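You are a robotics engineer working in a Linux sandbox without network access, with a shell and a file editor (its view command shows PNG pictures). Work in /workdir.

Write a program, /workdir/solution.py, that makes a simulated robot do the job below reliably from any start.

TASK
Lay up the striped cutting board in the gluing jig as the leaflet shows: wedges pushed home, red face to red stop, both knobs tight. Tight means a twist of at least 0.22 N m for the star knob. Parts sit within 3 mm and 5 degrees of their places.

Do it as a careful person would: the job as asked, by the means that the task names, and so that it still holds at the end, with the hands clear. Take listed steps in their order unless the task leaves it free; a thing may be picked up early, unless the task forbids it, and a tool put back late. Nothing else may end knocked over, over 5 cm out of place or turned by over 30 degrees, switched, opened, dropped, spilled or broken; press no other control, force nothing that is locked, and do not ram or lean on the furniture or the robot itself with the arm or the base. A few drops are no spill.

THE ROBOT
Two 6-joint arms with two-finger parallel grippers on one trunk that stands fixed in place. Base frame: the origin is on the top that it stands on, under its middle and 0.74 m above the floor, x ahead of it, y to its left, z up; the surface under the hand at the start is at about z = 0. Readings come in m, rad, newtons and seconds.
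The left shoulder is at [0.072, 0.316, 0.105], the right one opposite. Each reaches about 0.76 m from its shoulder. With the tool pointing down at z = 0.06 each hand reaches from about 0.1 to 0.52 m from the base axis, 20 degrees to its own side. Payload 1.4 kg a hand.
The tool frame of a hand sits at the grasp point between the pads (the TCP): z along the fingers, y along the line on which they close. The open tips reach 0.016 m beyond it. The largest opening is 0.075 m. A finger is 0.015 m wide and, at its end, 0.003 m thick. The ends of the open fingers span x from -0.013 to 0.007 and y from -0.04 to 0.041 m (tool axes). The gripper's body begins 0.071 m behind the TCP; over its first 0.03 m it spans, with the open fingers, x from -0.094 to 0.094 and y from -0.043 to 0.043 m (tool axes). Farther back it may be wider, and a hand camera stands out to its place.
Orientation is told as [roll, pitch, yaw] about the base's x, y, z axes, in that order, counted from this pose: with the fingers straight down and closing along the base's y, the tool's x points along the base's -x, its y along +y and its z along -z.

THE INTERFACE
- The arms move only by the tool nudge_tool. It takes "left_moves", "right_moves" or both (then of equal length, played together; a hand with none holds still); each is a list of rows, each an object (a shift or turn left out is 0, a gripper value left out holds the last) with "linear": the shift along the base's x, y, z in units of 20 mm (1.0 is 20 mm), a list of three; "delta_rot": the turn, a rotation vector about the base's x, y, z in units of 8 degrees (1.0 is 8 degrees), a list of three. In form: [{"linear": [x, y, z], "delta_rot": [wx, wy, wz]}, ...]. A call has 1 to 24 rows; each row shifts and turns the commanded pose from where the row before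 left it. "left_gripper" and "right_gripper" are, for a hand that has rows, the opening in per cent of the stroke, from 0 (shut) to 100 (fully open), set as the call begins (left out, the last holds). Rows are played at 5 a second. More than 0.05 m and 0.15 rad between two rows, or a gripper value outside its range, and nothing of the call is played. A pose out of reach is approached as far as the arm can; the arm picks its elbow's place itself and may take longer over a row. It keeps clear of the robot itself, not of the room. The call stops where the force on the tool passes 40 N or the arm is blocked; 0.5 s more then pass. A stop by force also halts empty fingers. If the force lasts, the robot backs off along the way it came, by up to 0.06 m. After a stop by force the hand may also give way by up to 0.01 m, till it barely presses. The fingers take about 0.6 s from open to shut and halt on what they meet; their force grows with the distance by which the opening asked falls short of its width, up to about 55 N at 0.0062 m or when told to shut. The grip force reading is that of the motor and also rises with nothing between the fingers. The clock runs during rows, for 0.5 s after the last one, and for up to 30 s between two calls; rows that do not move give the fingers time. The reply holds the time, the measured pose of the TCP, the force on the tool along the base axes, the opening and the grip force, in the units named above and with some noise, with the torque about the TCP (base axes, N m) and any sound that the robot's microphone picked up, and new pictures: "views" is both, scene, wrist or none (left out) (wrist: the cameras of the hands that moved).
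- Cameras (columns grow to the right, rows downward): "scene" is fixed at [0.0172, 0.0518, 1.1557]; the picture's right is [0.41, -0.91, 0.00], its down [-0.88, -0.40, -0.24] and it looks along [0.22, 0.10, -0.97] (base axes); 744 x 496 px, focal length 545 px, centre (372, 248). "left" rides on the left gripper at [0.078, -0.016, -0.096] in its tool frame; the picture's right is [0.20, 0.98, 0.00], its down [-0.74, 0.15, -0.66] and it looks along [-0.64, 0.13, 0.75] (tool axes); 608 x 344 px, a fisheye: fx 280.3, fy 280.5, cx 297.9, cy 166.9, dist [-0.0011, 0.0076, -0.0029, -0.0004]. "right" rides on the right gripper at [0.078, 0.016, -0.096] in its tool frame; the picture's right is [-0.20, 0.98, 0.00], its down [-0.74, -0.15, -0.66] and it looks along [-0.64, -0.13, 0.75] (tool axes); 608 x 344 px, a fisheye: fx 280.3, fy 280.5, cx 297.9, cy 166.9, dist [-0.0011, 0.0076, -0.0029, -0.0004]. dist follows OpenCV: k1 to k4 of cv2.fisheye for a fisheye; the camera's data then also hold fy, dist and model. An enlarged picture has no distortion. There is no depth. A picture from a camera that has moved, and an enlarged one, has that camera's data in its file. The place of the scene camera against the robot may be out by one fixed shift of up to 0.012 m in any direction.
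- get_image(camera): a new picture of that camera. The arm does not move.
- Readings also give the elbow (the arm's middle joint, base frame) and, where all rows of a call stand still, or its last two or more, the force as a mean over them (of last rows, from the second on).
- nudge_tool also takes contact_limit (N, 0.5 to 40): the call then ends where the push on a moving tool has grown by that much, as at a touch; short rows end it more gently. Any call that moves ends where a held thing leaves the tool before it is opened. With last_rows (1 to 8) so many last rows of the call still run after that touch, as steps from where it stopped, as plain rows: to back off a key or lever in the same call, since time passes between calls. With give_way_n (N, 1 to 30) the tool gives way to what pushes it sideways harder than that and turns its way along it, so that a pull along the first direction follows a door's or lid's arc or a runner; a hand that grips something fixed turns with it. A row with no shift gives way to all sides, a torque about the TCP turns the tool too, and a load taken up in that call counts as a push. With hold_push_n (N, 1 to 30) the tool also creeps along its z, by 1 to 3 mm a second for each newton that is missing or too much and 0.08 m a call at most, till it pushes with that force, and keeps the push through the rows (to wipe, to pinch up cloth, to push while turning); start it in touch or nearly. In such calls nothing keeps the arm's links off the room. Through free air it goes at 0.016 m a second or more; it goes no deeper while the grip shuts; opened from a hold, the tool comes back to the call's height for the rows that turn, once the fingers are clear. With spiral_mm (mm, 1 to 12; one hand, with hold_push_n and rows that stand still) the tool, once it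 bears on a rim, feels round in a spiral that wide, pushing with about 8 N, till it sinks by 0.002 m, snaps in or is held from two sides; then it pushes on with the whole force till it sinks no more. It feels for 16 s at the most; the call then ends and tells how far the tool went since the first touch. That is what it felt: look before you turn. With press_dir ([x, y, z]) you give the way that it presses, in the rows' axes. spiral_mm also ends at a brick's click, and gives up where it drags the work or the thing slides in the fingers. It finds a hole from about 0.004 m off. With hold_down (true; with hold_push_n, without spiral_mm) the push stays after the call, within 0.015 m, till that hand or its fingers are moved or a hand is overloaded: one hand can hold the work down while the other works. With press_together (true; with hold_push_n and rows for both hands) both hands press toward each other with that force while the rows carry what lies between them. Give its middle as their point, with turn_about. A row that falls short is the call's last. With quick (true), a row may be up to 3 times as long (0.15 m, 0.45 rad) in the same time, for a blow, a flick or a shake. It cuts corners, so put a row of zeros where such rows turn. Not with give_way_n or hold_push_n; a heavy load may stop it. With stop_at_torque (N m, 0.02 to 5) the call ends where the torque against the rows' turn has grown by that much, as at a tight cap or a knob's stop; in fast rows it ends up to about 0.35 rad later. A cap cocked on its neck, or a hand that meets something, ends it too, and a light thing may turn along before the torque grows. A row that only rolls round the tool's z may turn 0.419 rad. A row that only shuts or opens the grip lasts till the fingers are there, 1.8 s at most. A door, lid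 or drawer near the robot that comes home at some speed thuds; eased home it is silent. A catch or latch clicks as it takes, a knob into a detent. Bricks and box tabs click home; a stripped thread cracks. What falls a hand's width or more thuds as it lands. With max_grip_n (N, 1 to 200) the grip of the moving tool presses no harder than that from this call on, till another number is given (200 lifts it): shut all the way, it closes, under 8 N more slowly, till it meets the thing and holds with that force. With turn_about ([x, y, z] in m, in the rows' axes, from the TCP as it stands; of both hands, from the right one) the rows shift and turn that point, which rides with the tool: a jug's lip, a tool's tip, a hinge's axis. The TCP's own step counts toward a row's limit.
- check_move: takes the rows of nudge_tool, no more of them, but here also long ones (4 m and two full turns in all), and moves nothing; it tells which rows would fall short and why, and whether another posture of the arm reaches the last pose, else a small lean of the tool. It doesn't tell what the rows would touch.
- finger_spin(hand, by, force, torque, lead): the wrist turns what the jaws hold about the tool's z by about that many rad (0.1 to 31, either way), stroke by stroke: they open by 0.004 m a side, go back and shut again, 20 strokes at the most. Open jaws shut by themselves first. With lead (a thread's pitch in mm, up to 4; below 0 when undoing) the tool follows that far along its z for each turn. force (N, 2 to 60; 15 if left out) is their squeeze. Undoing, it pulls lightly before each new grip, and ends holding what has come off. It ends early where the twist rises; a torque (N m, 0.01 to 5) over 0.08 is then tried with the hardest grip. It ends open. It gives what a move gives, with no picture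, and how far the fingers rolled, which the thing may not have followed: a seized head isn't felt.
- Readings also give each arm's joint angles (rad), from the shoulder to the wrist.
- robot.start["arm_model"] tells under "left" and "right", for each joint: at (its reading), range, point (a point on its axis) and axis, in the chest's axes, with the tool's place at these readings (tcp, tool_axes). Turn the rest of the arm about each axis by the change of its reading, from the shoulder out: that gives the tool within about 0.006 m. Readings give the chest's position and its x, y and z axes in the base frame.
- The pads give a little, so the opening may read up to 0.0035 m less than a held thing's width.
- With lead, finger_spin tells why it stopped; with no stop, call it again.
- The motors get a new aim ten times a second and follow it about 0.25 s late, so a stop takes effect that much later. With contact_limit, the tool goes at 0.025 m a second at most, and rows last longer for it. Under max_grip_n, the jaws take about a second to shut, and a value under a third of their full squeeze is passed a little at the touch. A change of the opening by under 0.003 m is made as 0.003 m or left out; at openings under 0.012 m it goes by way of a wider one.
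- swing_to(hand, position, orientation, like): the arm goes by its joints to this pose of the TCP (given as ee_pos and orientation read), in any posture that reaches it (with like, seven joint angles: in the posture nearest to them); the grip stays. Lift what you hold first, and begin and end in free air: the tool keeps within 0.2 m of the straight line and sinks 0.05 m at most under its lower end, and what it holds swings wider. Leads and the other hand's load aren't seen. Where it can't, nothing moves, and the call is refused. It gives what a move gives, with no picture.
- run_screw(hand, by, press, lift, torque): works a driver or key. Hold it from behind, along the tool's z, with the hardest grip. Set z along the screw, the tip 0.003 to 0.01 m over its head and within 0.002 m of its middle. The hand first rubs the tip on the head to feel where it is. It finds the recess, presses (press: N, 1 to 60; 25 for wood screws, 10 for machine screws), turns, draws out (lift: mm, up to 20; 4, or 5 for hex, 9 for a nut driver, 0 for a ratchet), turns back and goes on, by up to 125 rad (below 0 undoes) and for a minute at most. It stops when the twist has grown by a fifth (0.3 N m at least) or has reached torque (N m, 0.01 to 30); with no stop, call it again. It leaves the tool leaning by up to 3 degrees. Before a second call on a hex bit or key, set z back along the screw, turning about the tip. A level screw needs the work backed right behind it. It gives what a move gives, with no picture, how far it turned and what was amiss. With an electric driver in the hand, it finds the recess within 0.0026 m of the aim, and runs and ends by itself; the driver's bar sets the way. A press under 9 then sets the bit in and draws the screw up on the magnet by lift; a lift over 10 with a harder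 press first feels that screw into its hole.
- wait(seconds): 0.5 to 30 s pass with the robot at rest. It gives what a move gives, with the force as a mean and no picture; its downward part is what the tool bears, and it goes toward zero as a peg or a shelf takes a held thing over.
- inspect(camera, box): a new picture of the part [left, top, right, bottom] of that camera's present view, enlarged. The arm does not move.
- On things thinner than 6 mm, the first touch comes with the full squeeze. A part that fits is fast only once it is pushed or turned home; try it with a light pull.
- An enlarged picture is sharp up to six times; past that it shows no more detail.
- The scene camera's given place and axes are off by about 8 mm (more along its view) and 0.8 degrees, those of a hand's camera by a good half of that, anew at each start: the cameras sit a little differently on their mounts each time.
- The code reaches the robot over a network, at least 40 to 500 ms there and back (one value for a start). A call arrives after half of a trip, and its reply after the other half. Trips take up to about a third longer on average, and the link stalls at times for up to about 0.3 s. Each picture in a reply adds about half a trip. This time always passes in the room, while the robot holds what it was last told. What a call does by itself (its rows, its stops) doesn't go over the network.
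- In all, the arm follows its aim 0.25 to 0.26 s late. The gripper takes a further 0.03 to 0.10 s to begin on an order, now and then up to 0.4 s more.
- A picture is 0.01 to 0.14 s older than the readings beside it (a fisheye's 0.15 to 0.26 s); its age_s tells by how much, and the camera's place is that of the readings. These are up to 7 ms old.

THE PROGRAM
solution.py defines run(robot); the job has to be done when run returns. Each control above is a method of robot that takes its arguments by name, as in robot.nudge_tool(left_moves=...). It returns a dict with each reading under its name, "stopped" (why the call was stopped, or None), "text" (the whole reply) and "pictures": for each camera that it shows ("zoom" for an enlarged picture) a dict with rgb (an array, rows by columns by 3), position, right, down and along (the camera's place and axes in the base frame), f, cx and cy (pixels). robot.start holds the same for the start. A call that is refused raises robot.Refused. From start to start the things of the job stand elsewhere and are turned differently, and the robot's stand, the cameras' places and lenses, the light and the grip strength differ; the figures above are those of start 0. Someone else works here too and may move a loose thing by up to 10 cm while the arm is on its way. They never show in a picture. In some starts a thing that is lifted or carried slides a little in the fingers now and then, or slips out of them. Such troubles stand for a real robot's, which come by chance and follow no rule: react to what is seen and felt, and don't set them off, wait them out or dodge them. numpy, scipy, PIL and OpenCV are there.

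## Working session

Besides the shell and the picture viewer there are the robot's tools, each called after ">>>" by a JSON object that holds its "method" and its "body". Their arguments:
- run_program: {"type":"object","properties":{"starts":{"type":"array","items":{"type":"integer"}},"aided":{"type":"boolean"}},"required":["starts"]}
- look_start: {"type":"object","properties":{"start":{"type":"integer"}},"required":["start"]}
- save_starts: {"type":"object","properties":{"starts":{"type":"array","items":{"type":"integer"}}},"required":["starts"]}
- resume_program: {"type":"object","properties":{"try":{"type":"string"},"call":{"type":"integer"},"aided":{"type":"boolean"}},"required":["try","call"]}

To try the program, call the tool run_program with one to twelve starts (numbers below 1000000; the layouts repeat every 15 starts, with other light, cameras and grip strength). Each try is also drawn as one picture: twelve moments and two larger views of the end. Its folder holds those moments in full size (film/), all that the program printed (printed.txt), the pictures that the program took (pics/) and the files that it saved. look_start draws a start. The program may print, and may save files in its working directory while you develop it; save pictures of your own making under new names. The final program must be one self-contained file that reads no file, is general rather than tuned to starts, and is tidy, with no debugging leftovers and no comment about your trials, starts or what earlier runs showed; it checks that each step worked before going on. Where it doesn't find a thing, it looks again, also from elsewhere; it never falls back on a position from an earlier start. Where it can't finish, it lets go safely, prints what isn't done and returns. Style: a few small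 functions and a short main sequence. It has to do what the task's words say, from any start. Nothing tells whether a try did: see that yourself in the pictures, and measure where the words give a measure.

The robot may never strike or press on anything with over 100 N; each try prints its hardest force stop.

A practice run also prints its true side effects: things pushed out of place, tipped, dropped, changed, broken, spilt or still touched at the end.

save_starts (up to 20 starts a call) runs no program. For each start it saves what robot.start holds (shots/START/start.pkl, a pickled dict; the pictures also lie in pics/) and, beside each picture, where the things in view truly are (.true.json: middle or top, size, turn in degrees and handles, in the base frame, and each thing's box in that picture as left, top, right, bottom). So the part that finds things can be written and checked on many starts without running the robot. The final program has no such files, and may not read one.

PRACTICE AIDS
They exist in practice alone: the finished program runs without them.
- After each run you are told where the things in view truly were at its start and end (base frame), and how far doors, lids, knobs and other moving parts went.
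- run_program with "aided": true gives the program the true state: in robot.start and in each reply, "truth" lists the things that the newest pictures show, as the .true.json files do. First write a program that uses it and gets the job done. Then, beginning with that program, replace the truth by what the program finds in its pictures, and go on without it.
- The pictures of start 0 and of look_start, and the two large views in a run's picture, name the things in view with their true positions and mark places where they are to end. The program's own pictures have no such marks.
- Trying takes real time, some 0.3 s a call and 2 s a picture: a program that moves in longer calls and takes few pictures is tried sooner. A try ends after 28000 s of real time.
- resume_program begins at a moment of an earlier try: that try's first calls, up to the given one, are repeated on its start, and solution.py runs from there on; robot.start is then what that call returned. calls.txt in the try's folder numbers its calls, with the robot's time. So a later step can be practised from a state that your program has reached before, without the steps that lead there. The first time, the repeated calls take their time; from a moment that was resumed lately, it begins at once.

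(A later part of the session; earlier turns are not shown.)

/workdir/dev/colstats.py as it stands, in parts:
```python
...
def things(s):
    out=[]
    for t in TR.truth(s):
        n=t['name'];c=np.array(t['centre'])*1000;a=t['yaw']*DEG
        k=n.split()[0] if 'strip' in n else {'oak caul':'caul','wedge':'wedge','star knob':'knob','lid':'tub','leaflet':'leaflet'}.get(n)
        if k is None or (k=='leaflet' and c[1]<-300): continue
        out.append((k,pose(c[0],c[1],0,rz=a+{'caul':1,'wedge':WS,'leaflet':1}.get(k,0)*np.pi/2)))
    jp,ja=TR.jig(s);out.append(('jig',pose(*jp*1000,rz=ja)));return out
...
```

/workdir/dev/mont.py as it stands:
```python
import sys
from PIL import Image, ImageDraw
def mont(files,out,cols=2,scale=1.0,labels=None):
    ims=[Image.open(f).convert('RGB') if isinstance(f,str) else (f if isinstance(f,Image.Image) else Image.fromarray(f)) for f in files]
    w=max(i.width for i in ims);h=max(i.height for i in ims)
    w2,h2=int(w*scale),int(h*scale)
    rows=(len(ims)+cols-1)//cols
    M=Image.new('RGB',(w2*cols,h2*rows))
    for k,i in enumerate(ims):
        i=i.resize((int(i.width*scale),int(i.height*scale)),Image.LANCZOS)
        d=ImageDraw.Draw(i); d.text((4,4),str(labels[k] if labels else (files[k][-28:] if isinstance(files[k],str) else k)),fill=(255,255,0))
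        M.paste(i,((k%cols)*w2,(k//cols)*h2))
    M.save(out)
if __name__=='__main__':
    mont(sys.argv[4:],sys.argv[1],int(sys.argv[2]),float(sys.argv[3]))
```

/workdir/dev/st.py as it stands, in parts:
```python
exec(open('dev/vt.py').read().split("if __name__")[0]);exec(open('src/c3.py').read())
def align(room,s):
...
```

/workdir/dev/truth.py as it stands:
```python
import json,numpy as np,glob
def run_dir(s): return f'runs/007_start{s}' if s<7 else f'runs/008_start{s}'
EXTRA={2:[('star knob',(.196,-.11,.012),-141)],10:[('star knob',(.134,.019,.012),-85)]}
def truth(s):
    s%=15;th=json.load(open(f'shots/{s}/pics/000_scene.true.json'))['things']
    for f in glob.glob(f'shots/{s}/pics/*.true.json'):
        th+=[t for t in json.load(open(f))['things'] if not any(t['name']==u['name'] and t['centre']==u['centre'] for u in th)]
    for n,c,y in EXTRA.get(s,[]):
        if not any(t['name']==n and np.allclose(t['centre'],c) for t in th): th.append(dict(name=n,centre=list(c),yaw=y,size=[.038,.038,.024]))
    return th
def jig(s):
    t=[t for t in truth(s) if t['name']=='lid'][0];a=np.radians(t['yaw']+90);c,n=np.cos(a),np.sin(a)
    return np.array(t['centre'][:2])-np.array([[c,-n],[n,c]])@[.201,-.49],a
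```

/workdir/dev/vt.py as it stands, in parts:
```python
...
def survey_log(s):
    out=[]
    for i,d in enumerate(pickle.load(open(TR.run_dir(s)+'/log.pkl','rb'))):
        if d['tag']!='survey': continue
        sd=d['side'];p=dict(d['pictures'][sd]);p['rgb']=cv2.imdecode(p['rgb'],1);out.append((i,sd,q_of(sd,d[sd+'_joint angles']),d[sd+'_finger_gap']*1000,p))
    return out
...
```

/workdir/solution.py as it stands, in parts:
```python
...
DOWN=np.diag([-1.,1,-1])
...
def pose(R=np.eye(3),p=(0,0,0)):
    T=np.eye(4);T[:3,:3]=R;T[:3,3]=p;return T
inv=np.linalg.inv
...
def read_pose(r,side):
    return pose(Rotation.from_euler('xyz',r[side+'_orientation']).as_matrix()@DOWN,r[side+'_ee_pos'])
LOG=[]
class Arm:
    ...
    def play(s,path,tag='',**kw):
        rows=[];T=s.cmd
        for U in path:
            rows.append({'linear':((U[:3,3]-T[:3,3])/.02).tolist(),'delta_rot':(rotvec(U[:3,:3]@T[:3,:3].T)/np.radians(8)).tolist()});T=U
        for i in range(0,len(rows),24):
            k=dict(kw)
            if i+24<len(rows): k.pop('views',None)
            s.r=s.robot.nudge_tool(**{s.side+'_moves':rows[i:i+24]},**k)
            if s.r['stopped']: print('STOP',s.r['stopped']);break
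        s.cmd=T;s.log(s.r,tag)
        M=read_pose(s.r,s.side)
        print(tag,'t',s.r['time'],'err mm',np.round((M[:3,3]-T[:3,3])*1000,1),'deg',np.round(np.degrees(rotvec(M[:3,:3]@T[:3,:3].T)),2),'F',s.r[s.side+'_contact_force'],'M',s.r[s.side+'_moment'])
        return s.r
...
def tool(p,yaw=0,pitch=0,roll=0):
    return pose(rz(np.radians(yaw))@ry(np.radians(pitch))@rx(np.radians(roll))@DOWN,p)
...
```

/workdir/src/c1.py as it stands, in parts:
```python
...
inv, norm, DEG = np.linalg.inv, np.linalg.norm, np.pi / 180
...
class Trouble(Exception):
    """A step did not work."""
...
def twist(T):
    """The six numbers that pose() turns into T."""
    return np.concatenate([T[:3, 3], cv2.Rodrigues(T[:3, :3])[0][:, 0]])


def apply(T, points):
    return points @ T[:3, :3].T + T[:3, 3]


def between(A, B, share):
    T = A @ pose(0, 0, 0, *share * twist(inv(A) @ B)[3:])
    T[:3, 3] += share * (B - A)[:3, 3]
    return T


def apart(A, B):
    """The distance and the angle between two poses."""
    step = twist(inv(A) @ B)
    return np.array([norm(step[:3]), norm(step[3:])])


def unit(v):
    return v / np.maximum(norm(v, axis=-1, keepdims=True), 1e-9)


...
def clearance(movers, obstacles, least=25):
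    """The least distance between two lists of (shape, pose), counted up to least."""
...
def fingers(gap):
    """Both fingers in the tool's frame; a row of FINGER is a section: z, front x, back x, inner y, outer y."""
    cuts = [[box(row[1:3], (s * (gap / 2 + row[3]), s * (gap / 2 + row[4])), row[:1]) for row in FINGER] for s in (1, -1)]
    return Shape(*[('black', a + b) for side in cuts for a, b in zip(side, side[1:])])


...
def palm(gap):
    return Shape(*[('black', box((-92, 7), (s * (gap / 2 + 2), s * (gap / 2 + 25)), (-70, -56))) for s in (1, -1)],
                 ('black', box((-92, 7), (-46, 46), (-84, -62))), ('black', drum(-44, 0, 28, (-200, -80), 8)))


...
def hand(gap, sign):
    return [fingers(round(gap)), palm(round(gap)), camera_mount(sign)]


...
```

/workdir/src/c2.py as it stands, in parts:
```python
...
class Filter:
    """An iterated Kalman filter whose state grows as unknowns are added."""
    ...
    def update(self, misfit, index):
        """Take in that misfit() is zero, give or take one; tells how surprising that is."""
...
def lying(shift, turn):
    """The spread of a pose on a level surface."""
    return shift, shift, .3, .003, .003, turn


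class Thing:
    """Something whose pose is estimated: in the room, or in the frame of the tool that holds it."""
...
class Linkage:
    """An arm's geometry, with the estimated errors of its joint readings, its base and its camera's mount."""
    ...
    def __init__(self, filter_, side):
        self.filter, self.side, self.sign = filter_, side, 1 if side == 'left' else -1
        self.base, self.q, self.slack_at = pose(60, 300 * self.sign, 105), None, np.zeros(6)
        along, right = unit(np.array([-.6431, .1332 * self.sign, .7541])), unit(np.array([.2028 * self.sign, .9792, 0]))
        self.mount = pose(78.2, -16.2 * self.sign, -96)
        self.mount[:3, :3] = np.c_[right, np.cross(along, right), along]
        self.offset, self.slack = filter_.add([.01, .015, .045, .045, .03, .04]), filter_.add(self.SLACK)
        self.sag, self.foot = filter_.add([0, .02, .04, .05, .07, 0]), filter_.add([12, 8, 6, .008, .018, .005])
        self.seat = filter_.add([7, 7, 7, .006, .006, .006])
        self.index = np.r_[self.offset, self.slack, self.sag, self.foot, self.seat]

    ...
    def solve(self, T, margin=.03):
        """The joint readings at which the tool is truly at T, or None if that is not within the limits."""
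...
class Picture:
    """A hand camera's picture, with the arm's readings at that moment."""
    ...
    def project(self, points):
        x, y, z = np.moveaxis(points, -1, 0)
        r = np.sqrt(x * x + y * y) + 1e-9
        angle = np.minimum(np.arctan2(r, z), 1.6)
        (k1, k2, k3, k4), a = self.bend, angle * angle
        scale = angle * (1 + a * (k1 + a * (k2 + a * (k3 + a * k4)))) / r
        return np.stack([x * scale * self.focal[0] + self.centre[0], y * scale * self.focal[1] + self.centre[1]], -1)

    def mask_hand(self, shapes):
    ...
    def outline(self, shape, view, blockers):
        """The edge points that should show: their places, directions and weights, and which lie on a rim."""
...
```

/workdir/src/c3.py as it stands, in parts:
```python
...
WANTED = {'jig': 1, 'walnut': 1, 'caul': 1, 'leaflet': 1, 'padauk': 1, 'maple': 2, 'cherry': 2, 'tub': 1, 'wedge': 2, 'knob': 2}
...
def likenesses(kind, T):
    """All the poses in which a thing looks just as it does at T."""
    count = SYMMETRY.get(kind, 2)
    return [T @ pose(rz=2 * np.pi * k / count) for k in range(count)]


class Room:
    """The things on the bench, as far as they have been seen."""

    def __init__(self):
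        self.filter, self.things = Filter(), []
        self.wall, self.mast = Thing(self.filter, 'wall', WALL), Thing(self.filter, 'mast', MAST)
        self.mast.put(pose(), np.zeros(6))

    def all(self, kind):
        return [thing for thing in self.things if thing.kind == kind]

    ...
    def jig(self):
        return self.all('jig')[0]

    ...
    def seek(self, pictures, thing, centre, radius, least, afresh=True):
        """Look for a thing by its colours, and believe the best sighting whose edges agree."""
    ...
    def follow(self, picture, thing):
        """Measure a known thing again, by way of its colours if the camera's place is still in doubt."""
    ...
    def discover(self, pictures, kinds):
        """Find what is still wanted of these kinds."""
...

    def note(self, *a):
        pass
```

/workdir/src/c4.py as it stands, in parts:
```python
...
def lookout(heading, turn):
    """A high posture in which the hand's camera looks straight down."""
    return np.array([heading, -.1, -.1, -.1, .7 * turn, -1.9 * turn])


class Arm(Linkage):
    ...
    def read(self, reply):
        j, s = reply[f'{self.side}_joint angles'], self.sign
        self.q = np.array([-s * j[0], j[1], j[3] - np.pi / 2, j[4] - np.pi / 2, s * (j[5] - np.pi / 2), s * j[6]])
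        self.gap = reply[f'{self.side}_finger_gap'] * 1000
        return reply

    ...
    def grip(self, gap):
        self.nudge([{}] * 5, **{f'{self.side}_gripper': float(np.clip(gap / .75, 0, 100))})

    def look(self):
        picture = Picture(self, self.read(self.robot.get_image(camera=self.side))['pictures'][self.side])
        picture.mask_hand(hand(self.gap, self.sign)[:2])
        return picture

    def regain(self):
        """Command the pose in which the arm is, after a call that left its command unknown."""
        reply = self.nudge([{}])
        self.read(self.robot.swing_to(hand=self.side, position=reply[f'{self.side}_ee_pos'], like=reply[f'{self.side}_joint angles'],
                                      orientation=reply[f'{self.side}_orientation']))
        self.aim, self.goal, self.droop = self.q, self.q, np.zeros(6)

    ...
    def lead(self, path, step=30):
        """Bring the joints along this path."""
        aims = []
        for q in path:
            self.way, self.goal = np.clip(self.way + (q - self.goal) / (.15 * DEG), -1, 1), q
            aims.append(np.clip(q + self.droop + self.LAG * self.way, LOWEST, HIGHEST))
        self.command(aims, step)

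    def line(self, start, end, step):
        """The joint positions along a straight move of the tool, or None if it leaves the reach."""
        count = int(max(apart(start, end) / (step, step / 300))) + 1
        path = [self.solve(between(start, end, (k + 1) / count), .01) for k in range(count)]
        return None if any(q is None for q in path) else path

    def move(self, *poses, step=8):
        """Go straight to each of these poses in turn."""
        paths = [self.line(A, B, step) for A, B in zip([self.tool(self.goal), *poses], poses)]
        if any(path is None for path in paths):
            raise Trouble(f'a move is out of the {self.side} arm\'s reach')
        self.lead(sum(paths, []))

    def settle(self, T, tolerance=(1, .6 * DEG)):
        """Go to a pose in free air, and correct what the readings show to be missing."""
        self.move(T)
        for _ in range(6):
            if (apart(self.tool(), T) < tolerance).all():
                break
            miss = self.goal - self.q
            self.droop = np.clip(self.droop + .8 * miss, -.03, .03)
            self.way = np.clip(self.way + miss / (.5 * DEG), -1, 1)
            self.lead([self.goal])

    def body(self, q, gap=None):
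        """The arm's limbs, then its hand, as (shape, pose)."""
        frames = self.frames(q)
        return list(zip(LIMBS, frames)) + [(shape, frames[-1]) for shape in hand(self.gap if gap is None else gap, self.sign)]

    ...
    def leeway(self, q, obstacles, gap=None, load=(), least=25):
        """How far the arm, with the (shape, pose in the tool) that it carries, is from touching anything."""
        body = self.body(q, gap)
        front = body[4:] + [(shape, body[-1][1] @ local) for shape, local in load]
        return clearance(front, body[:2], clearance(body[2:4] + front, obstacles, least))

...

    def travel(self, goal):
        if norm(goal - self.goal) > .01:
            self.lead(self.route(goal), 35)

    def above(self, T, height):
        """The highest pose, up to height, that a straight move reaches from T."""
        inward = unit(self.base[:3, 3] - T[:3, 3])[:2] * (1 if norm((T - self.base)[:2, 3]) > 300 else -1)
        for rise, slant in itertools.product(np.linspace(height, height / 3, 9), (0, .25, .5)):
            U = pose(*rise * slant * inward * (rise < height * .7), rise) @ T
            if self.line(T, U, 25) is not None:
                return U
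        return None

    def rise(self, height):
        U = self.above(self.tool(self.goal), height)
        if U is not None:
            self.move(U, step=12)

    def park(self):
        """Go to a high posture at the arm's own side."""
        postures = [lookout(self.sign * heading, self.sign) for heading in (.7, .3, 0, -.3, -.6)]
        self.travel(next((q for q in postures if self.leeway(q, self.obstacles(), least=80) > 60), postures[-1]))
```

```bash
cd /workdir; python3 - <<'E'
s=open('src/c3.py').read()
s=s.replace("""        self.filter, self.things = Filter(), []
        self.wall, self.mast = Thing(self.filter, 'wall', WALL), Thing(self.filter, 'mast', MAST)
        self.mast.put(pose(), np.zeros(6))
""","""        self.filter, self.things, self.fitted = Filter(), [], []
        self.wall, self.mast = Thing(self.filter, 'wall', WALL), Thing(self.filter, 'mast', MAST)
        self.mast.put(pose(), np.zeros(6))
        self.left, self.right = self.arms = [Arm(robot, self, side) for side in ('left', 'right')]
""").replace("""    def __init__(self):
        self.filter, self.things, self.fitted""","""    def __init__(self, robot):
        self.filter, self.things, self.fitted""")
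s=s.replace("""    def note(self, *a):
        pass
""","""    def refresh(self, picture, but=None):
        \"\"\"Measure all that is near in this picture, and follow up loose things that have been moved.\"\"\"
        for thing in self.things:
            if thing is not but and thing.kind != 'leaflet' and not thing.holder and norm(picture.view(thing)[:3, 3]) < 450:
                if self.follow(picture, thing) is False and thing.kind != 'jig' and thing not in self.fitted:
                    self.seek([picture], thing, thing.middle, 120, .6)

    def note(self, *a):
        pass
""")
open('src/c3.py','w').write(s)
E
cat > src/c5.py <<'E'


# ---------------------------------------------------------------- finding

LOOKOUTS = {'left': [lookout(*view) for view in ((.4, -1), (-.1, -1), (-.5, -1), (-.8, 1), (-.3, 1), (.2, 1), (.7, 1))],
            'right': [np.array([.5, .1, -.2, -.1, 1.05, -1.9])]
            + [lookout(*view) for view in ((.4, 1), (-.1, 1), (.9, -1), (.5, -1), (.2, -1))]}


def seat_camera(arm):
    """Learn from its view of the fingers how the camera sits on the hand."""
    picture, own = arm.look(), Thing(arm.filter, 'fingers', fingers(round(arm.gap, 1)))
    own.put(pose(), [.1] * 3 + [.001] * 3, arm)
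    picture.mask_hand([palm(round(arm.gap))])
    picture.measure(own, least=.7)
    picture.mask_hand([own.shape, palm(round(arm.gap))])
    return picture


def survey(room):
    """Look over the bench with both hands until all things are found."""
    pictures = []
    for arm in room.arms:
        arm.move(pose(z=max(145 - arm.tool()[2, 3], 0)) @ arm.tool(), step=20)
    for arm in room.arms:
        for q in LOOKOUTS[arm.side]:
            if arm is room.left or arm.leeway(q, arm.obstacles(), least=60) > 50:
                arm.travel(q)
                pictures.append(seat_camera(arm))
                if room.all('jig'):
                    room.follow(pictures[-1], room.jig)
                elif len(pictures) >= 4:
                    room.discover(pictures, ['jig'])
        if not room.all('jig'):
            raise Trouble('the jig is not to be seen')
        room.discover(pictures, ['leaflet'])
        arm.park()
    room.discover(pictures, WANTED)
    room.top = ConvexHull(np.concatenate([apply(thing.T, thing.shape.corners)[:, :2] for thing in room.things]
                                         + [[arm.base[:2, 3] for arm in room.arms]])).equations


# ---------------------------------------------------------------- taking and putting down

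def holds(kind):
    """The ways to hold a part, the best first, as (cost, tool's pose on the part, width, whether it can be fitted so)."""
    if kind == 'knob':
        spots = [(0, pose(z=27), 34.4, True)]
    elif kind == 'wedge':
        spots = [(0, pose(z=60), 30, True)] + [(2 * (k % 2), pose(z=60, rz=k * np.pi / 2), 30 + 8 * (k % 2), False) for k in (1, 2, 3)]
    else:
        best, height, width = (-57, 25, 32) if kind == 'caul' else (22, 30, STRIPS[kind])
        spots = [(abs(x) / 5, pose(best + x, z=height), width, True) for x in (0, 10)]
        spots += [((x / 40) ** 2, pose(x, z=height), width, False) for x in (0, -25, 25, -50, 50, -75, 75, -95, 95)]
    leans = itertools.product((0, 10, -10, 20, -20, 32, -32, 45, -45), (0, 12, -12))
    found = [(cost + abs(lean) / 8 + abs(roll) / 2, T @ pose(z=-8) @ pose(rx=roll * DEG) @ pose(ry=lean * DEG) @ pose(z=8) @ DOWN, width,
              fits and not roll and abs(lean) <= (0 if kind == 'knob' else 10))
             for lean, roll in leans for cost, T, width, fits in spots]
    return sorted(found, key=lambda hold: hold[0])


def best_opening(arm, T, width, obstacles):
    """The leeway of the open hand at T and the gap that gives it; None if T is out of reach."""
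    q = arm.solve(T, .05)
    if q is None or arm.above(T, 90) is None:
        return None
    obstacles = obstacles + [(BENCH, pose(z=-4))]
    return max((arm.leeway(q, obstacles, width + 2 * extra, least=10), width + 2 * extra) for extra in (12, 8, 5))


def fitting_place(arm, kind, place, hold):
    """The way round in which a part that is held like this can be brought to its place in the jig, or None."""
    options = [(q, P) for P in likenesses(kind, place) for q in [arm.solve(arm.room.jig.T @ P @ hold, .12)] if q is not None]
    return min(options, key=lambda option: abs(option[0][5]))[1] if options and arm.side == 'left' else None


def plan_grasp(arms, part, T, place):
    """The best way to take a part that lies at T: (cost, arm, the part's pose as the hold counts it, hold, gap)."""
    best = (np.inf,)
    for (cost, hold, width, fits), arm in itertools.product(holds(part.kind), arms):
        cost += 0 if fits and fitting_place(arm, part.kind, place, hold) is not None else 20 + (arm.side == 'right')
        for U in likenesses(part.kind, T) if cost < best[0] else ():
            opening = best_opening(arm, U @ hold, width, arm.obstacles([part]) + [(part.shape, U)])
            if opening and opening[0] > 2.5:
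                total = cost + max(8 - opening[0], 0) ** 2 / 2 + abs(arm.solve(U @ hold)[5]) / 2
                best = min(best, (total, arm, U, hold, opening[1], width), key=lambda plan: plan[0])
    return best if best[0] < np.inf else None


def approach(room, part, place):
    """Bring an open hand over the part and see it from there; returns the plan for the grasp."""
    for _ in range(6):
        plan = plan_grasp(room.arms, part, part.T, place)
        if plan is None:
            raise Trouble(f'no hand can get at the {part.kind}')
        _, arm, U, hold, _, _ = plan
        for other in room.arms:
            if other is not arm:
                other.park()
        arm.grip(75)
        arm.travel(arm.solve(arm.above(U @ hold, 90), 0))
        picture = arm.look()
        room.refresh(picture, part)
        if not room.seek([picture], part, part.middle, 130, .3):
            raise Trouble(f'the {part.kind} is gone')
        again = plan_grasp([arm], part, part.T, place)
        if again and (apart(again[2] @ again[3], U @ hold) < (30, .4)).all():
            return again
    raise Trouble(f'the {part.kind} is not seen well')


def check_hold(arm):
    """Look where the held part sits in the hand; it may have slid."""
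    part, picture = arm.held, arm.look()
    for shift, turn in ((3, .04), (9, .15)):
        part.put(part.local, (shift, 1, shift, .015, turn, .01), arm)
        if picture.measure(part):
            return picture
    raise Trouble(f'the {part.kind} is not in the hand as it should be')


def pick(room, part, place):
    """Take the part and lift it; returns the arm that has it, and whether it can be fitted from that hold."""
    cost, arm, U, hold, gap, width = approach(room, part, place)
    arm.grip(gap)
    arm.settle(between(U @ hold, arm.tool(), .3), (1.5, DEG))
    arm.move(U @ hold, step=6)
    if abs((arm.tool() - U @ hold)[2, 3]) > 6:
        raise Trouble(f'a finger has landed on something at the {part.kind}')
    arm.grip(0)
    if not -4.5 < arm.gap - width < 2.5:
        raise Trouble(f'the fingers have missed the {part.kind}')
    shift = (inv(U) @ arm.tool())[:3, 3] - hold[:3, 3]
    part.put(inv(pose(*shift * (1, 0, 1)) @ hold if abs(hold[1, 1]) > .5 else hold), np.zeros(6), arm)
    arm.held = part
    arm.rise(110)
    check_hold(arm)
    return arm, cost < 20


def release(arm, extra=8):
    """Open the fingers a little and draw them out."""
    part = arm.held
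    T = part.T
    arm.grip(arm.gap + extra)
    part.put(T, (3, 3, 2, .02, .02, .03))
    arm.held = None
    arm.settle(arm.tool(), (5, .1))
    arm.rise(90)
    arm.grip(75)


def free_spot(arm, part, place):
    """A bare spot on the bench where the held part can be put down and the left hand can take it for fitting."""
    room, options, obstacles = arm.room, [], arm.obstacles() + [arm.body(arm.q)[0], arm.room.left.body(arm.room.left.q)[0]]
    for x, y, turn in RANDOM.uniform((110, -200, -np.pi), (480, 560, np.pi), (4000, 3)):
        T = pose(x, y, rz=turn)
        inside = (apply(T, part.shape.corners)[:, :2] @ room.top[:, :2].T + room.top[:, 2]).max() < 0
        if inside and len(options) < 150 and arm.solve(T @ inv(part.local), .1) is not None:
            space = clearance([(part.shape, T)], obstacles, 45)
            options += [(space - norm((T - part.T)[:2, 3]) / 40, T)] * int(space > 12)
    for _, T in sorted(options, key=lambda option: -option[0]):
        opening = best_opening(arm, T @ inv(part.local), arm.gap, arm.obstacles())
        plan = opening and opening[0] > 8 and plan_grasp([room.left], part, T, place)
        if plan and plan[0] < 4:
            return T
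    raise Trouble(f'there is no room to put down the {part.kind}')


def put_down(arm, part, place):
    spot = free_spot(arm, part, place)
    arm.travel(arm.solve(arm.above(spot @ inv(part.local), 80), 0))
    arm.room.refresh(check_hold(arm))
    arm.move(pose(z=-1.5) @ spot @ inv(part.local), step=6)
    release(arm, 16)


def fetch(room, part, place):
    """Get the part into the left hand, by way of the bench if need be; returns its place, the right way round."""
    for _ in range(3):
        arm, fits = pick(room, part, place)
        if fits:
            return fitting_place(arm, part.kind, place, inv(part.local))
        put_down(arm, part, place)
    raise Trouble(f'the {part.kind} does not come into the right hold')


# ---------------------------------------------------------------- fitting

def carrying(arm, P):
    """The tool's pose that puts the held part at P in the jig."""
    return arm.room.jig.T @ P @ inv(arm.held.local)


def hover(arm, P):
    """Bring the held part to P in the jig, with a fresh look at both."""
    arm.travel(arm.solve(arm.above(carrying(arm, P), 45), 0))
    arm.move(carrying(arm, P))
    picture = check_hold(arm)
    if not picture.measure(arm.room.jig, arm.room.things, .4):
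        raise Trouble('the jig is not seen')
    arm.settle(carrying(arm, P))


def in_jig(room, part):
    return inv(room.jig.T) @ part.T


def inspect(room, part, spread):
    """Look at a part in the jig; returns its pose there."""
    arm = room.left
    middle, turn = part.middle, np.arctan2(*arm.tool()[1::-1, 0]) + np.pi
    arm.travel(arm.solve(pose(*middle[:2], 135, rz=turn) @ pose(-45) @ DOWN, 0))
    picture = arm.look()
    picture.measure(room.jig, room.things, .4)
    part.put(part.T, spread)
    if not picture.measure(part, room.things):
        raise Trouble(f'the {part.kind} is not where it was put')
    return in_jig(room, part)


def push_strip(room, strip, place):
    """Push a strip toward the fence with the side of the shut fingers, low enough not to tip it."""
    arm, width = room.left, STRIPS[strip.kind]
    start, end = in_jig(room, strip)[0, 3] - width / 2 - 8, place[0, 3] - width / 2 + 2
    tips = [lambda x, y=y, turn=turn: room.jig.T @ pose(x, y * np.sign(turn), PLATE + 7, ry=-10 * DEG) @ pose(z=TIP, rz=turn) @ DOWN
            for y in (0, 10, 20, 28) for turn in np.array([1, -1]) * np.sign(arm.q[5]) * -np.pi / 2]
    for tip in tips:
        q = arm.solve(tip(start), .05)
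        if q is not None and arm.leeway(q, arm.obstacles([strip]), 0) > 5:
            break
    arm.grip(0)
    arm.travel(arm.solve(pose(z=75) @ tip(start), 0))
    arm.settle(pose(z=30) @ tip(start), (1.5, DEG))
    arm.move(tip(start), tip(end), step=4)
    arm.move(tip(end - 8), pose(z=80) @ tip(end - 10))
    arm.grip(75)
    strip.put(room.jig.T @ place, lying(3, .02))


def lay_strip(room, strip, place):
    """Lower one end between the rails, slide it up to its rail, then lower the other end."""
    arm, place = room.left, fetch(room, strip, place)
    tilted = lambda inset, height, tilt: pose(-9) @ place @ pose(120 - inset, 0, height, ry=tilt * DEG) @ pose(-120)
    hover(arm, tilted(7, 33, 4))
    arm.settle(carrying(arm, tilted(7, 12, 4)), (1.2, .5 * DEG))
    arm.move(*[carrying(arm, tilted(*way)) for way in ((7, 2.5, 4), (-4, 2.5, 4), (-4, 0, 0), (-1, -2, 0))], step=3)
    release(arm, 7)
    print('released', twist(inv(place) @ inspect(room, strip, (4, 3, 4, .02, .04, .02))).round(3))
    push_strip(room, strip, place)
    print('pushed', twist(inv(place) @ inspect(room, strip, (3, 3, 3, .02, .03, .02))).round(3))


def places():
    """Each part's kind, its place in the jig and how it is fitted, in the leaflet's order."""
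    widths = np.array([STRIPS[wood] for wood in LAY_UP])
    steps = [(wood, pose(x, 0, PLATE, rz=np.pi / 2), lay_strip) for wood, x in zip(LAY_UP, widths / 2 - np.cumsum(widths))]
    return steps


def fit(room, kind, place, method):
    loose = [part for part in room.all(kind) if part not in room.fitted]
    part = min(loose, key=lambda part: (plan_grasp(room.arms, part, part.T, place) or [np.inf])[0])
    method(room, part, place)
    room.fitted.append(part)


def run(robot):
    room = Room(robot)
    survey(room)
    for kind, place, method in places():
        fit(room, kind, place, method)
E
cat > dev/h.py <<'E'


# ================= dev harness
import pickle,time,traceback,os,sys
np.set_printoptions(precision=2,suppress=True,linewidth=170)
_log=open('log.txt','w');_print=print
def print(*a): _print(*a,file=_log,flush=True)
class Proxy:
    def __init__(s,robot): s.r=robot;s.n=0;s.start=robot.start;s.Refused=robot.Refused;s.truth={};s.last=robot.start
    def __getattr__(s,name):
        def f(**k):
            r=getattr(s.r,name)(**k);s.n+=1
            if 'time' in r: s.last=r
            sd=k.get('hand') or k.get('camera') or ('left' if 'left_moves' in k else 'right')
            o={a:(len(b) if a.endswith('moves') else b) for a,b in k.items() if a not in('position','orientation','like')}
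            print('  #%d'%s.n,r.get('time'),name[:5],o,r.get(sd+'_ee_pos'),'F',r.get(sd+'_contact_force'),'gap',r.get(sd+'_finger_gap'),r['stopped'] or '',*[v for a,v in r.items() if 'sound' in a])
            if r['stopped'] or name not in('nudge_tool','get_image','swing_to') or set(k)-{sd+'_moves',sd+'_gripper'} and name=='nudge_tool': print('     TEXT',[l for l in r['text'].split('\n') if not l.startswith(('left','right','chest','time'))])
            if r.get('truth'): s.truth=r['truth']
            return r
        return f
def draw(pic,scale=1):
    im=(pic.rgb*(.8+.2*pic.clear[...,None])).clip(0,255).astype(np.uint8)
    for t,view in pic.seen:
        try: P=pic.outline(t.shape,view,[])[0]
        except Exception: continue
        for u in pic.project(apply(view,P)): cv2.circle(im,(int(round(u[0])),int(round(u[1]))),0,(0,255,0),1)
    cv2.imwrite('o%03d.png'%pic.n,im[...,::-1])
_look=Arm.look
def look(s):
    p=_look(s);p.n=s.robot.n;p.seen=[];return p
Arm.look=look
_measure=Picture.measure
def measure(s,thing,others=(),least=.55):
    e=s.view(thing);r=_measure(s,thing,others,least)
    if r is not None: print('    measure#%d'%s.n,thing.kind,r,'share %.2f'%s.share,'moved',twist(inv(e)@s.view(thing))*[1,1,1,57.3,57.3,57.3])
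    if r is not None: s.seen=[x for x in s.seen if x[0] is not thing]+[(thing,s.view(thing))];draw(s)
    return r
Picture.measure=measure
Room.note=lambda s,tag,pic,thing,score,T:print('    ',tag,'#%d'%pic.n,thing.kind,'%.2f'%score,T[:2,3],'%.0f'%(twist(T)[5]/DEG))
def traced(f,after=None):
    def g(*a,**k):
        t=time.process_time();print('>',f.__name__,*[x.kind if isinstance(x,Thing) else x.side if isinstance(x,Arm) else '' for x in a]);r=f(*a,**k)
        print('<',f.__name__,'cpu %.1f'%(time.process_time()-t),after(a,r) if after else '');return r
    return g
for _n in 'survey pick put_down free_spot hover release inspect push_strip'.split():
    if _n in globals(): globals()[_n]=traced(globals()[_n])
approach=traced(approach,lambda a,r:('cost %.1f'%r[0],r[1].side,twist(r[3]@DOWN)*[1,1,1,57.3,57.3,57.3],r[4]))
check_hold=traced(check_hold,lambda a,r:twist(inv(a[0].held.local)@DOWN)*[1,1,1,57.3,57.3,57.3])
_move=Arm.move
def move(s,*P,**k):
    _move(s,*P,**k);print('    miss',(s.tool()-P[-1])[:3,3],twist(s.tool()@inv(P[-1]))[3:]/DEG,'dq',(s.q-s.goal)/DEG)
Arm.move=move
_settle=Arm.settle
def settle(s,T,*a,**k):
    _settle(s,T,*a,**k);print('    settled',(s.tool()-T)[:3,3],twist(s.tool()@inv(T))[3:]/DEG,'droop',s.droop/DEG)
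Arm.settle=settle
def dump(room,name):
    th=lambda t:(t.kind,t.index,t.guess,t.holder and t.holder.side)
    d=dict(x=room.filter.x,P=room.filter.P,things=[th(t) for t in room.things],fitted=[room.things.index(t) for t in room.fitted],top=getattr(room,'top',None),n=room.left.robot.n,
        arms=[{k:getattr(a,k) for k in('q','gap','aim','goal','way','droop','slack_at')} for a in room.arms])
    pickle.dump(d,open(name+'.pkl','wb'));print('=== checkpoint',name,'call',d['n'])
def load(room,path):
    d=pickle.load(open(path,'rb'));A={a.side:a for a in room.arms}
    for k,i,g,h in d['things']:
        t=Thing(room.filter,k);t.index,t.guess,t.holder=i,g,A.get(h);room.things.append(t)
        if h: A[h].held=t
    room.filter.x,room.filter.P,room.top=d['x'],d['P'],d['top'];room.fitted=[room.things[i] for i in d['fitted']]
    for a,v in zip(room.arms,d['arms']): a.__dict__.update(v)
    room.left.robot.n=d['n']
def report(room):
    for t in room.things: print('  thing',t.kind,t.T[:3,3],twist(t.T)[3:]/DEG,'in jig',twist(inv(room.jig.T)@t.T)*[1,1,1,57.3,57.3,57.3])
def run(robot):
    robot=Proxy(robot);room=Room(robot);t0=time.process_time()
    try:
        if RESUME: load(room,RESUME)
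        else: survey(room);report(room);dump(room,'c0')
        if 'experiment' in globals(): experiment(room)
        else:
          for kind,place,method in places()[len(room.fitted):UPTO]:
            print('=== fit',kind);fit(room,kind,place,method);dump(room,'c%d'%len(room.fitted))
    except Exception as e:
        print(traceback.format_exc());_print('FAIL',repr(e)[:200]);dump(room,'cx')
    report(room);_print('fitted',len(room.fitted),'calls',robot.n,'cpu %.0f'%(time.process_time()-t0))
E
cat > dev/mk.sh <<'E'
#!/bin/bash
# usage: mk.sh UPTO [RESUME_PKL] [experiment.py]   |  mk.sh final
cd /workdir
if [ "$1" = final ]; then cat src/c[1-9].py > solution.py; exit; fi
{ cat src/c[1-9].py dev/h.py; echo "UPTO=$1"; if [ -n "$2" ]; then echo "RESUME='/workdir/$2'"; else echo "RESUME=None"; fi; [ -n "$3" ] && cat $3; } > solution.py
python3 -m py_compile solution.py && echo ok
E
chmod +x dev/mk.sh; dev/mk.sh 2
```

```text
ok
```

>>> {"method": "run_program", "body": {"starts": [0]}}

```text
start 0: the program ran to its end; ended at 2 s after 1 calls; force stops 0; side effects: none; picture: runs/009_start0/film.png
truly, at the start (base frame, m): cherry strip middle [0.308, 0.511, 0.015], turned -74.0 degrees; maple strip middle [0.231, -0.075, 0.015], turned 96.0 degrees; walnut strip middle [0.142, 0.052, 0.015], turned -89.0 degrees; padauk strip middle [0.232, 0.544, 0.015], turned -91.0 degrees; maple strip middle [0.521, 0.519, 0.015], turned 179.0 degrees; cherry strip middle [0.188, 0.405, 0.015], turned 88.0 degrees; wedge middle [0.453, -0.183, 0.033], turned -151.0 degrees; wedge middle [0.409, -0.042, 0.033], turned 90.0 degrees; oak caul middle [0.334, -0.06, 0.013], turned 0.0 degrees; star knob middle [0.387, -0.244, 0.012], turned 105.0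 degrees; star knob middle [0.495, -0.294, 0.012], turned -11.0 degrees; lid middle [0.637, -0.26, 0.088], turned -90.0 degrees; hand cleaner tub middle [0.637, -0.26, 0.045], turned -90.0 degrees
truly, at the end (base frame, m): cherry strip middle [0.308, 0.511, 0.015], turned -74.0 degrees; maple strip middle [0.231, -0.075, 0.015], turned 96.0 degrees; walnut strip middle [0.142, 0.052, 0.015], turned -89.0 degrees; padauk strip middle [0.232, 0.544, 0.015], turned -91.0 degrees; maple strip middle [0.521, 0.519, 0.015], turned 179.0 degrees; cherry strip middle [0.188, 0.405, 0.015], turned 88.0 degrees; wedge middle [0.453, -0.183, 0.033], turned -151.0 degrees; wedge middle [0.409, -0.042, 0.033], turned 90.0 degrees; oak caul middle [0.334, -0.06, 0.013], turned 0.0 degrees; star knob middle [0.387, -0.244, 0.012], turned 105.0 degrees; star knob middle [0.495, -0.294, 0.012], turned -11.0 degrees; lid middle [0.637, -0.26, 0.088], turned -90.0 degrees; hand cleaner tub middle [0.637, -0.26, 0.045], turned -90.0 degrees
FAIL Trouble("a move is out of the right arm's reach")
fitted 0 calls 1 cpu 0
```

```bash
cd /workdir; cat > dev/t3.py <<'E'
exec(open('dev/vt.py').read().split("if __name__")[0])
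a=Linkage(Filter(),'left')
for yaw in(0,90):
  for lean in(0,10,20):
    out=[]
    for r in range(80,660,40):
        zs=[z for z in range(20,300,5) if a.solve(pose(60+r,300,z,ry=-lean*DEG)@pose(rz=yaw*DEG)@DOWN,.01) is not None]
        out.append('%d:%s'%(r,'%d-%d'%(min(zs),max(zs)) if zs else '-'))
    print(yaw,lean,' '.join(out))
for l in survey_log(0): print(l[1],l[2])
E
OMP_NUM_THREADS=1 python3 dev/t3.py
```

```text
0 0 80:20-135 120:20-155 160:20-165 200:20-175 240:20-175 280:20-170 320:20-155 360:20-135 400:20-105 440:20-60 480:- 520:- 560:- 600:- 640:-
0 10 80:20-150 120:20-180 160:20-195 200:20-210 240:20-215 280:20-215 320:20-205 360:20-190 400:20-170 440:20-135 480:20-85 520:- 560:- 600:- 640:-
0 20 80:20-170 120:20-205 160:20-230 200:20-245 240:20-255 280:20-255 320:20-255 360:20-245 400:20-225 440:20-200 480:20-160 520:20-100 560:- 600:- 640:-
90 0 80:20-110 120:20-135 160:20-155 200:20-170 240:20-175 280:20-175 320:20-170 360:20-155 400:20-140 440:20-110 480:20-65 520:- 560:- 600:- 640:-
90 10 80:20-120 120:20-160 160:20-185 200:20-205 240:20-215 280:20-220 320:20-220 360:20-215 400:20-200 440:20-180 480:20-145 520:20-95 560:- 600:- 640:-
90 20 80:20-110 120:20-180 160:20-220 200:20-245 240:20-260 280:20-270 320:20-270 360:20-270 400:20-260 440:20-240 480:20-215 520:20-175 560:20-110 600:- 640:-
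right [-0.09 -0.09 -0.1  -0.1  -0.68  1.89]
left [ 0.6  -0.08 -0.12 -0.08 -0.68  1.9 ]
left [ 0.11 -0.09 -0.11 -0.1  -0.69  1.9 ]
left [-0.4  -0.09 -0.1  -0.11 -0.69  1.91]
left [-0.8  -0.08 -0.11 -0.09  0.69 -1.89]
left [-0.3  -0.1  -0.09 -0.1   0.69 -1.91]
left [ 0.2  -0.11 -0.08 -0.12  0.7  -1.91]
left [ 0.7  -0.1  -0.09 -0.12  0.7  -1.92]
right [ 0.4  -0.1  -0.09 -0.1  -0.69  1.9 ]
right [ 0.9  -0.11 -0.09 -0.11 -0.68  1.91]
right [ 0.41 -0.09 -0.1  -0.09  0.68 -1.88]
right [-0.11 -0.09 -0.1  -0.09  0.69 -1.9 ]
right [-0.6  -0.1  -0.1  -0.09  0.68 -1.9 ]
```

```bash
cd /workdir; python3 - <<'E'
s=open('src/c4.py').read()
a=s.index("    def above(self");b=s.index("    def park(self")
s=s[:a]+'''    def above(self, T, height):
        """A pose this much higher than T, leaning outward as far as the reach demands."""
        x, y = unit((T - self.base)[:2, 3])
        for lean in np.arange(0, .7, .05):
            U = pose(*T[:3, 3] + (0, 0, height), y * lean, -x * lean) @ pose(*-T[:3, 3]) @ T
            if self.solve(U, .04) is not None:
                return U
        raise Trouble(f'the {self.side} arm cannot get that high')

    def rise(self, height):
        T = self.tool(self.goal)
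        self.move(self.above(T, min(height, 35)), self.above(T, height), step=10)

'''+s[b:]
a=s.index("    def line(self");b=s.index("    def settle(self")
s=s[:a]+'''    def move(self, *poses, step=8):
        """Go straight to each of these poses in turn."""
        path = []
        for A, B in zip([self.tool(self.goal), *poses], poses):
            count = int(max(apart(A, B) / (step, step / 300))) + 1
            path += [self.solve(between(A, B, (k + 1) / count), -.05) for k in range(count)]
        if any(q is None for q in path):
            raise Trouble(f'a move is out of reach for the {self.side} arm')
        self.lead(path)

'''+s[b:]
s=s.replace("""    def travel(self, goal):
        if norm(goal - self.goal) > .01:
""","""    def travel(self, goal):
        \"\"\"Go by a free way to a posture or a pose.\"\"\"
        goal = goal if goal.ndim == 1 else self.solve(goal, 0)
        if goal is None:
            raise Trouble(f'a place is out of reach for the {self.side} arm')
        if norm(goal - self.goal) > .01:
""")
open('src/c4.py','w').write(s)
s=open('src/c5.py').read()
s=s.replace("arm.move(pose(z=max(145 - arm.tool()[2, 3], 0)) @ arm.tool(), step=20)","arm.rise(45)")
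s=s.replace("if q is None or arm.above(T, 90) is None:","if q is None or arm.solve(pose(z=30) @ T, .02) is None:")
s=s.replace("arm.travel(arm.solve(arm.above(U @ hold, 90), 0))","arm.travel(arm.above(U @ hold, 90))")
s=s.replace("arm.settle(between(U @ hold, arm.tool(), .3), (1.5, DEG))","arm.settle(pose(z=27) @ U @ hold, (1.5, DEG))")
s=s.replace("arm.travel(arm.solve(arm.above(spot @ inv(part.local), 80), 0))","arm.travel(arm.above(spot @ inv(part.local), 80))")
s=s.replace("arm.move(pose(z=-1.5) @ spot @ inv(part.local), step=6)","arm.move(*[pose(z=z) @ spot @ inv(part.local) for z in (28, -1.5)], step=6)")
s=s.replace("arm.travel(arm.solve(arm.above(carrying(arm, P), 45), 0))","arm.travel(arm.above(carrying(arm, P), 45))")
s=s.replace("arm.travel(arm.solve(pose(*middle[:2], 135, rz=turn) @ pose(-45) @ DOWN, 0))","arm.travel(arm.above(pose(*middle, rz=turn) @ pose(-45) @ DOWN, 100))")
s=s.replace("arm.travel(arm.solve(pose(z=75) @ tip(start), 0))","arm.travel(arm.above(tip(start), 75))")
s=s.replace("arm.move(tip(end - 8), pose(z=80) @ tip(end - 10))","arm.move(tip(end - 9))\n    arm.rise(80)")
open('src/c5.py','w').write(s)
E
dev/mk.sh 2
```

```text
ok
```

>>> {"method": "run_program", "body": {"starts": [0]}}

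```text
start 0: the program ran to its end; ended at 17 s after 6 calls; force stops 0; side effects: none; picture: runs/010_start0/film.png
truly, at the start (base frame, m): cherry strip middle [0.308, 0.511, 0.015], turned -74.0 degrees; maple strip middle [0.231, -0.075, 0.015], turned 96.0 degrees; walnut strip middle [0.142, 0.052, 0.015], turned -89.0 degrees; padauk strip middle [0.232, 0.544, 0.015], turned -91.0 degrees; maple strip middle [0.521, 0.519, 0.015], turned 179.0 degrees; cherry strip middle [0.188, 0.405, 0.015], turned 88.0 degrees; wedge middle [0.453, -0.183, 0.033], turned -151.0 degrees; wedge middle [0.409, -0.042, 0.033], turned 90.0 degrees; oak caul middle [0.334, -0.06, 0.013], turned 0.0 degrees; star knob middle [0.387, -0.244, 0.012], turned 105.0 degrees; star knob middle [0.495, -0.294, 0.012], turned -11.0 degrees; lid middle [0.637, -0.26, 0.088], turned -90.0 degrees; hand cleaner tub middle [0.637, -0.26, 0.045], turned -90.0 degrees
truly, at the end (base frame, m): cherry strip middle [0.308, 0.511, 0.015], turned -74.0 degrees; maple strip middle [0.231, -0.075, 0.015], turned 96.0 degrees; walnut strip middle [0.142, 0.052, 0.015], turned -89.0 degrees; padauk strip middle [0.232, 0.544, 0.015], turned -91.0 degrees; maple strip middle [0.521, 0.519, 0.015], turned 179.0 degrees; cherry strip middle [0.188, 0.405, 0.015], turned 88.0 degrees; wedge middle [0.453, -0.183, 0.033], turned -151.0 degrees; wedge middle [0.409, -0.042, 0.033], turned 90.0 degrees; oak caul middle [0.334, -0.06, 0.013], turned 0.0 degrees; star knob middle [0.387, -0.244, 0.012], turned 105.0 degrees; star knob middle [0.495, -0.294, 0.012], turned -11.0 degrees; lid middle [0.637, -0.26, 0.088], turned -90.0 degrees; hand cleaner tub middle [0.637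, -0.26, 0.045], turned -90.0 degrees; leaflet middle [0.594, 0.2, 0.133], turned -95.0 degrees
FAIL KeyError('left_joint angles')
fitted 0 calls 6 cpu 0
```

```bash
cd /workdir; sed -i "s/picture = Picture(self, self.read(self.robot.get_image(camera=self.side))\['pictures'\]\[self.side\])/picture = Picture(self, self.nudge([{}], views='wrist')['pictures'][self.side])/" src/c4.py; sed -i "s/set(k)-{sd+'_moves',sd+'_gripper'}/set(k)-{sd+'_moves',sd+'_gripper','views'}/" dev/h.py; dev/mk.sh 2
```

```text
ok
```

>>> {"method": "run_program", "body": {"starts": [0]}}

```text
start 0: the program ran to its end; ended at 343 s after 129 calls; force stops 0; side effects: none; picture: runs/011_start0/film.png
truly, at the start (base frame, m): cherry strip middle [0.308, 0.511, 0.015], turned -74.0 degrees; maple strip middle [0.231, -0.075, 0.015], turned 96.0 degrees; walnut strip middle [0.142, 0.052, 0.015], turned -89.0 degrees; padauk strip middle [0.232, 0.544, 0.015], turned -91.0 degrees; maple strip middle [0.521, 0.519, 0.015], turned 179.0 degrees; cherry strip middle [0.188, 0.405, 0.015], turned 88.0 degrees; wedge middle [0.453, -0.183, 0.033], turned -151.0 degrees; wedge middle [0.409, -0.042, 0.033], turned 90.0 degrees; oak caul middle [0.334, -0.06, 0.013], turned 0.0 degrees; star knob middle [0.387, -0.244, 0.012], turned 105.0 degrees; star knob middle [0.495, -0.294, 0.012], turned -11.0 degrees; lid middle [0.637, -0.26, 0.088], turned -90.0 degrees; hand cleaner tub middle [0.637, -0.26, 0.045], turned -90.0 degrees
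truly, at the end (base frame, m): cherry strip middle [0.308, 0.511, 0.015], turned -74.0 degrees; maple strip middle [0.398, 0.256, 0.039], turned 90.0 degrees; walnut strip middle [0.142, 0.052, 0.015], turned -89.0 degrees; padauk strip middle [0.232, 0.544, 0.015], turned -91.0 degrees; maple strip middle [0.521, 0.519, 0.015], turned 179.0 degrees; cherry strip middle [0.421, 0.229, 0.033], turned -90.0 degrees; wedge middle [0.453, -0.183, 0.033], turned -151.0 degrees; wedge middle [0.409, -0.042, 0.033], turned 90.0 degrees; oak caul middle [0.334, -0.06, 0.013], turned 0.0 degrees; star knob middle [0.387, -0.244, 0.012], turned 105.0 degrees; star knob middle [0.495, -0.294, 0.012], turned -11.0 degrees; leaflet middle [0.594, 0.2, 0.133], turned -95.0 degrees; narrow rail middle [0.172, -0.691, 0.01], turned -89.0 degrees; wide rail middle [0.172, -0.774, 0.01], turned -91.0 degrees; narrow rail middle [0.172, -0.862, 0.01], turned -88.0 degrees
fitted 2 calls 129 cpu 34
```

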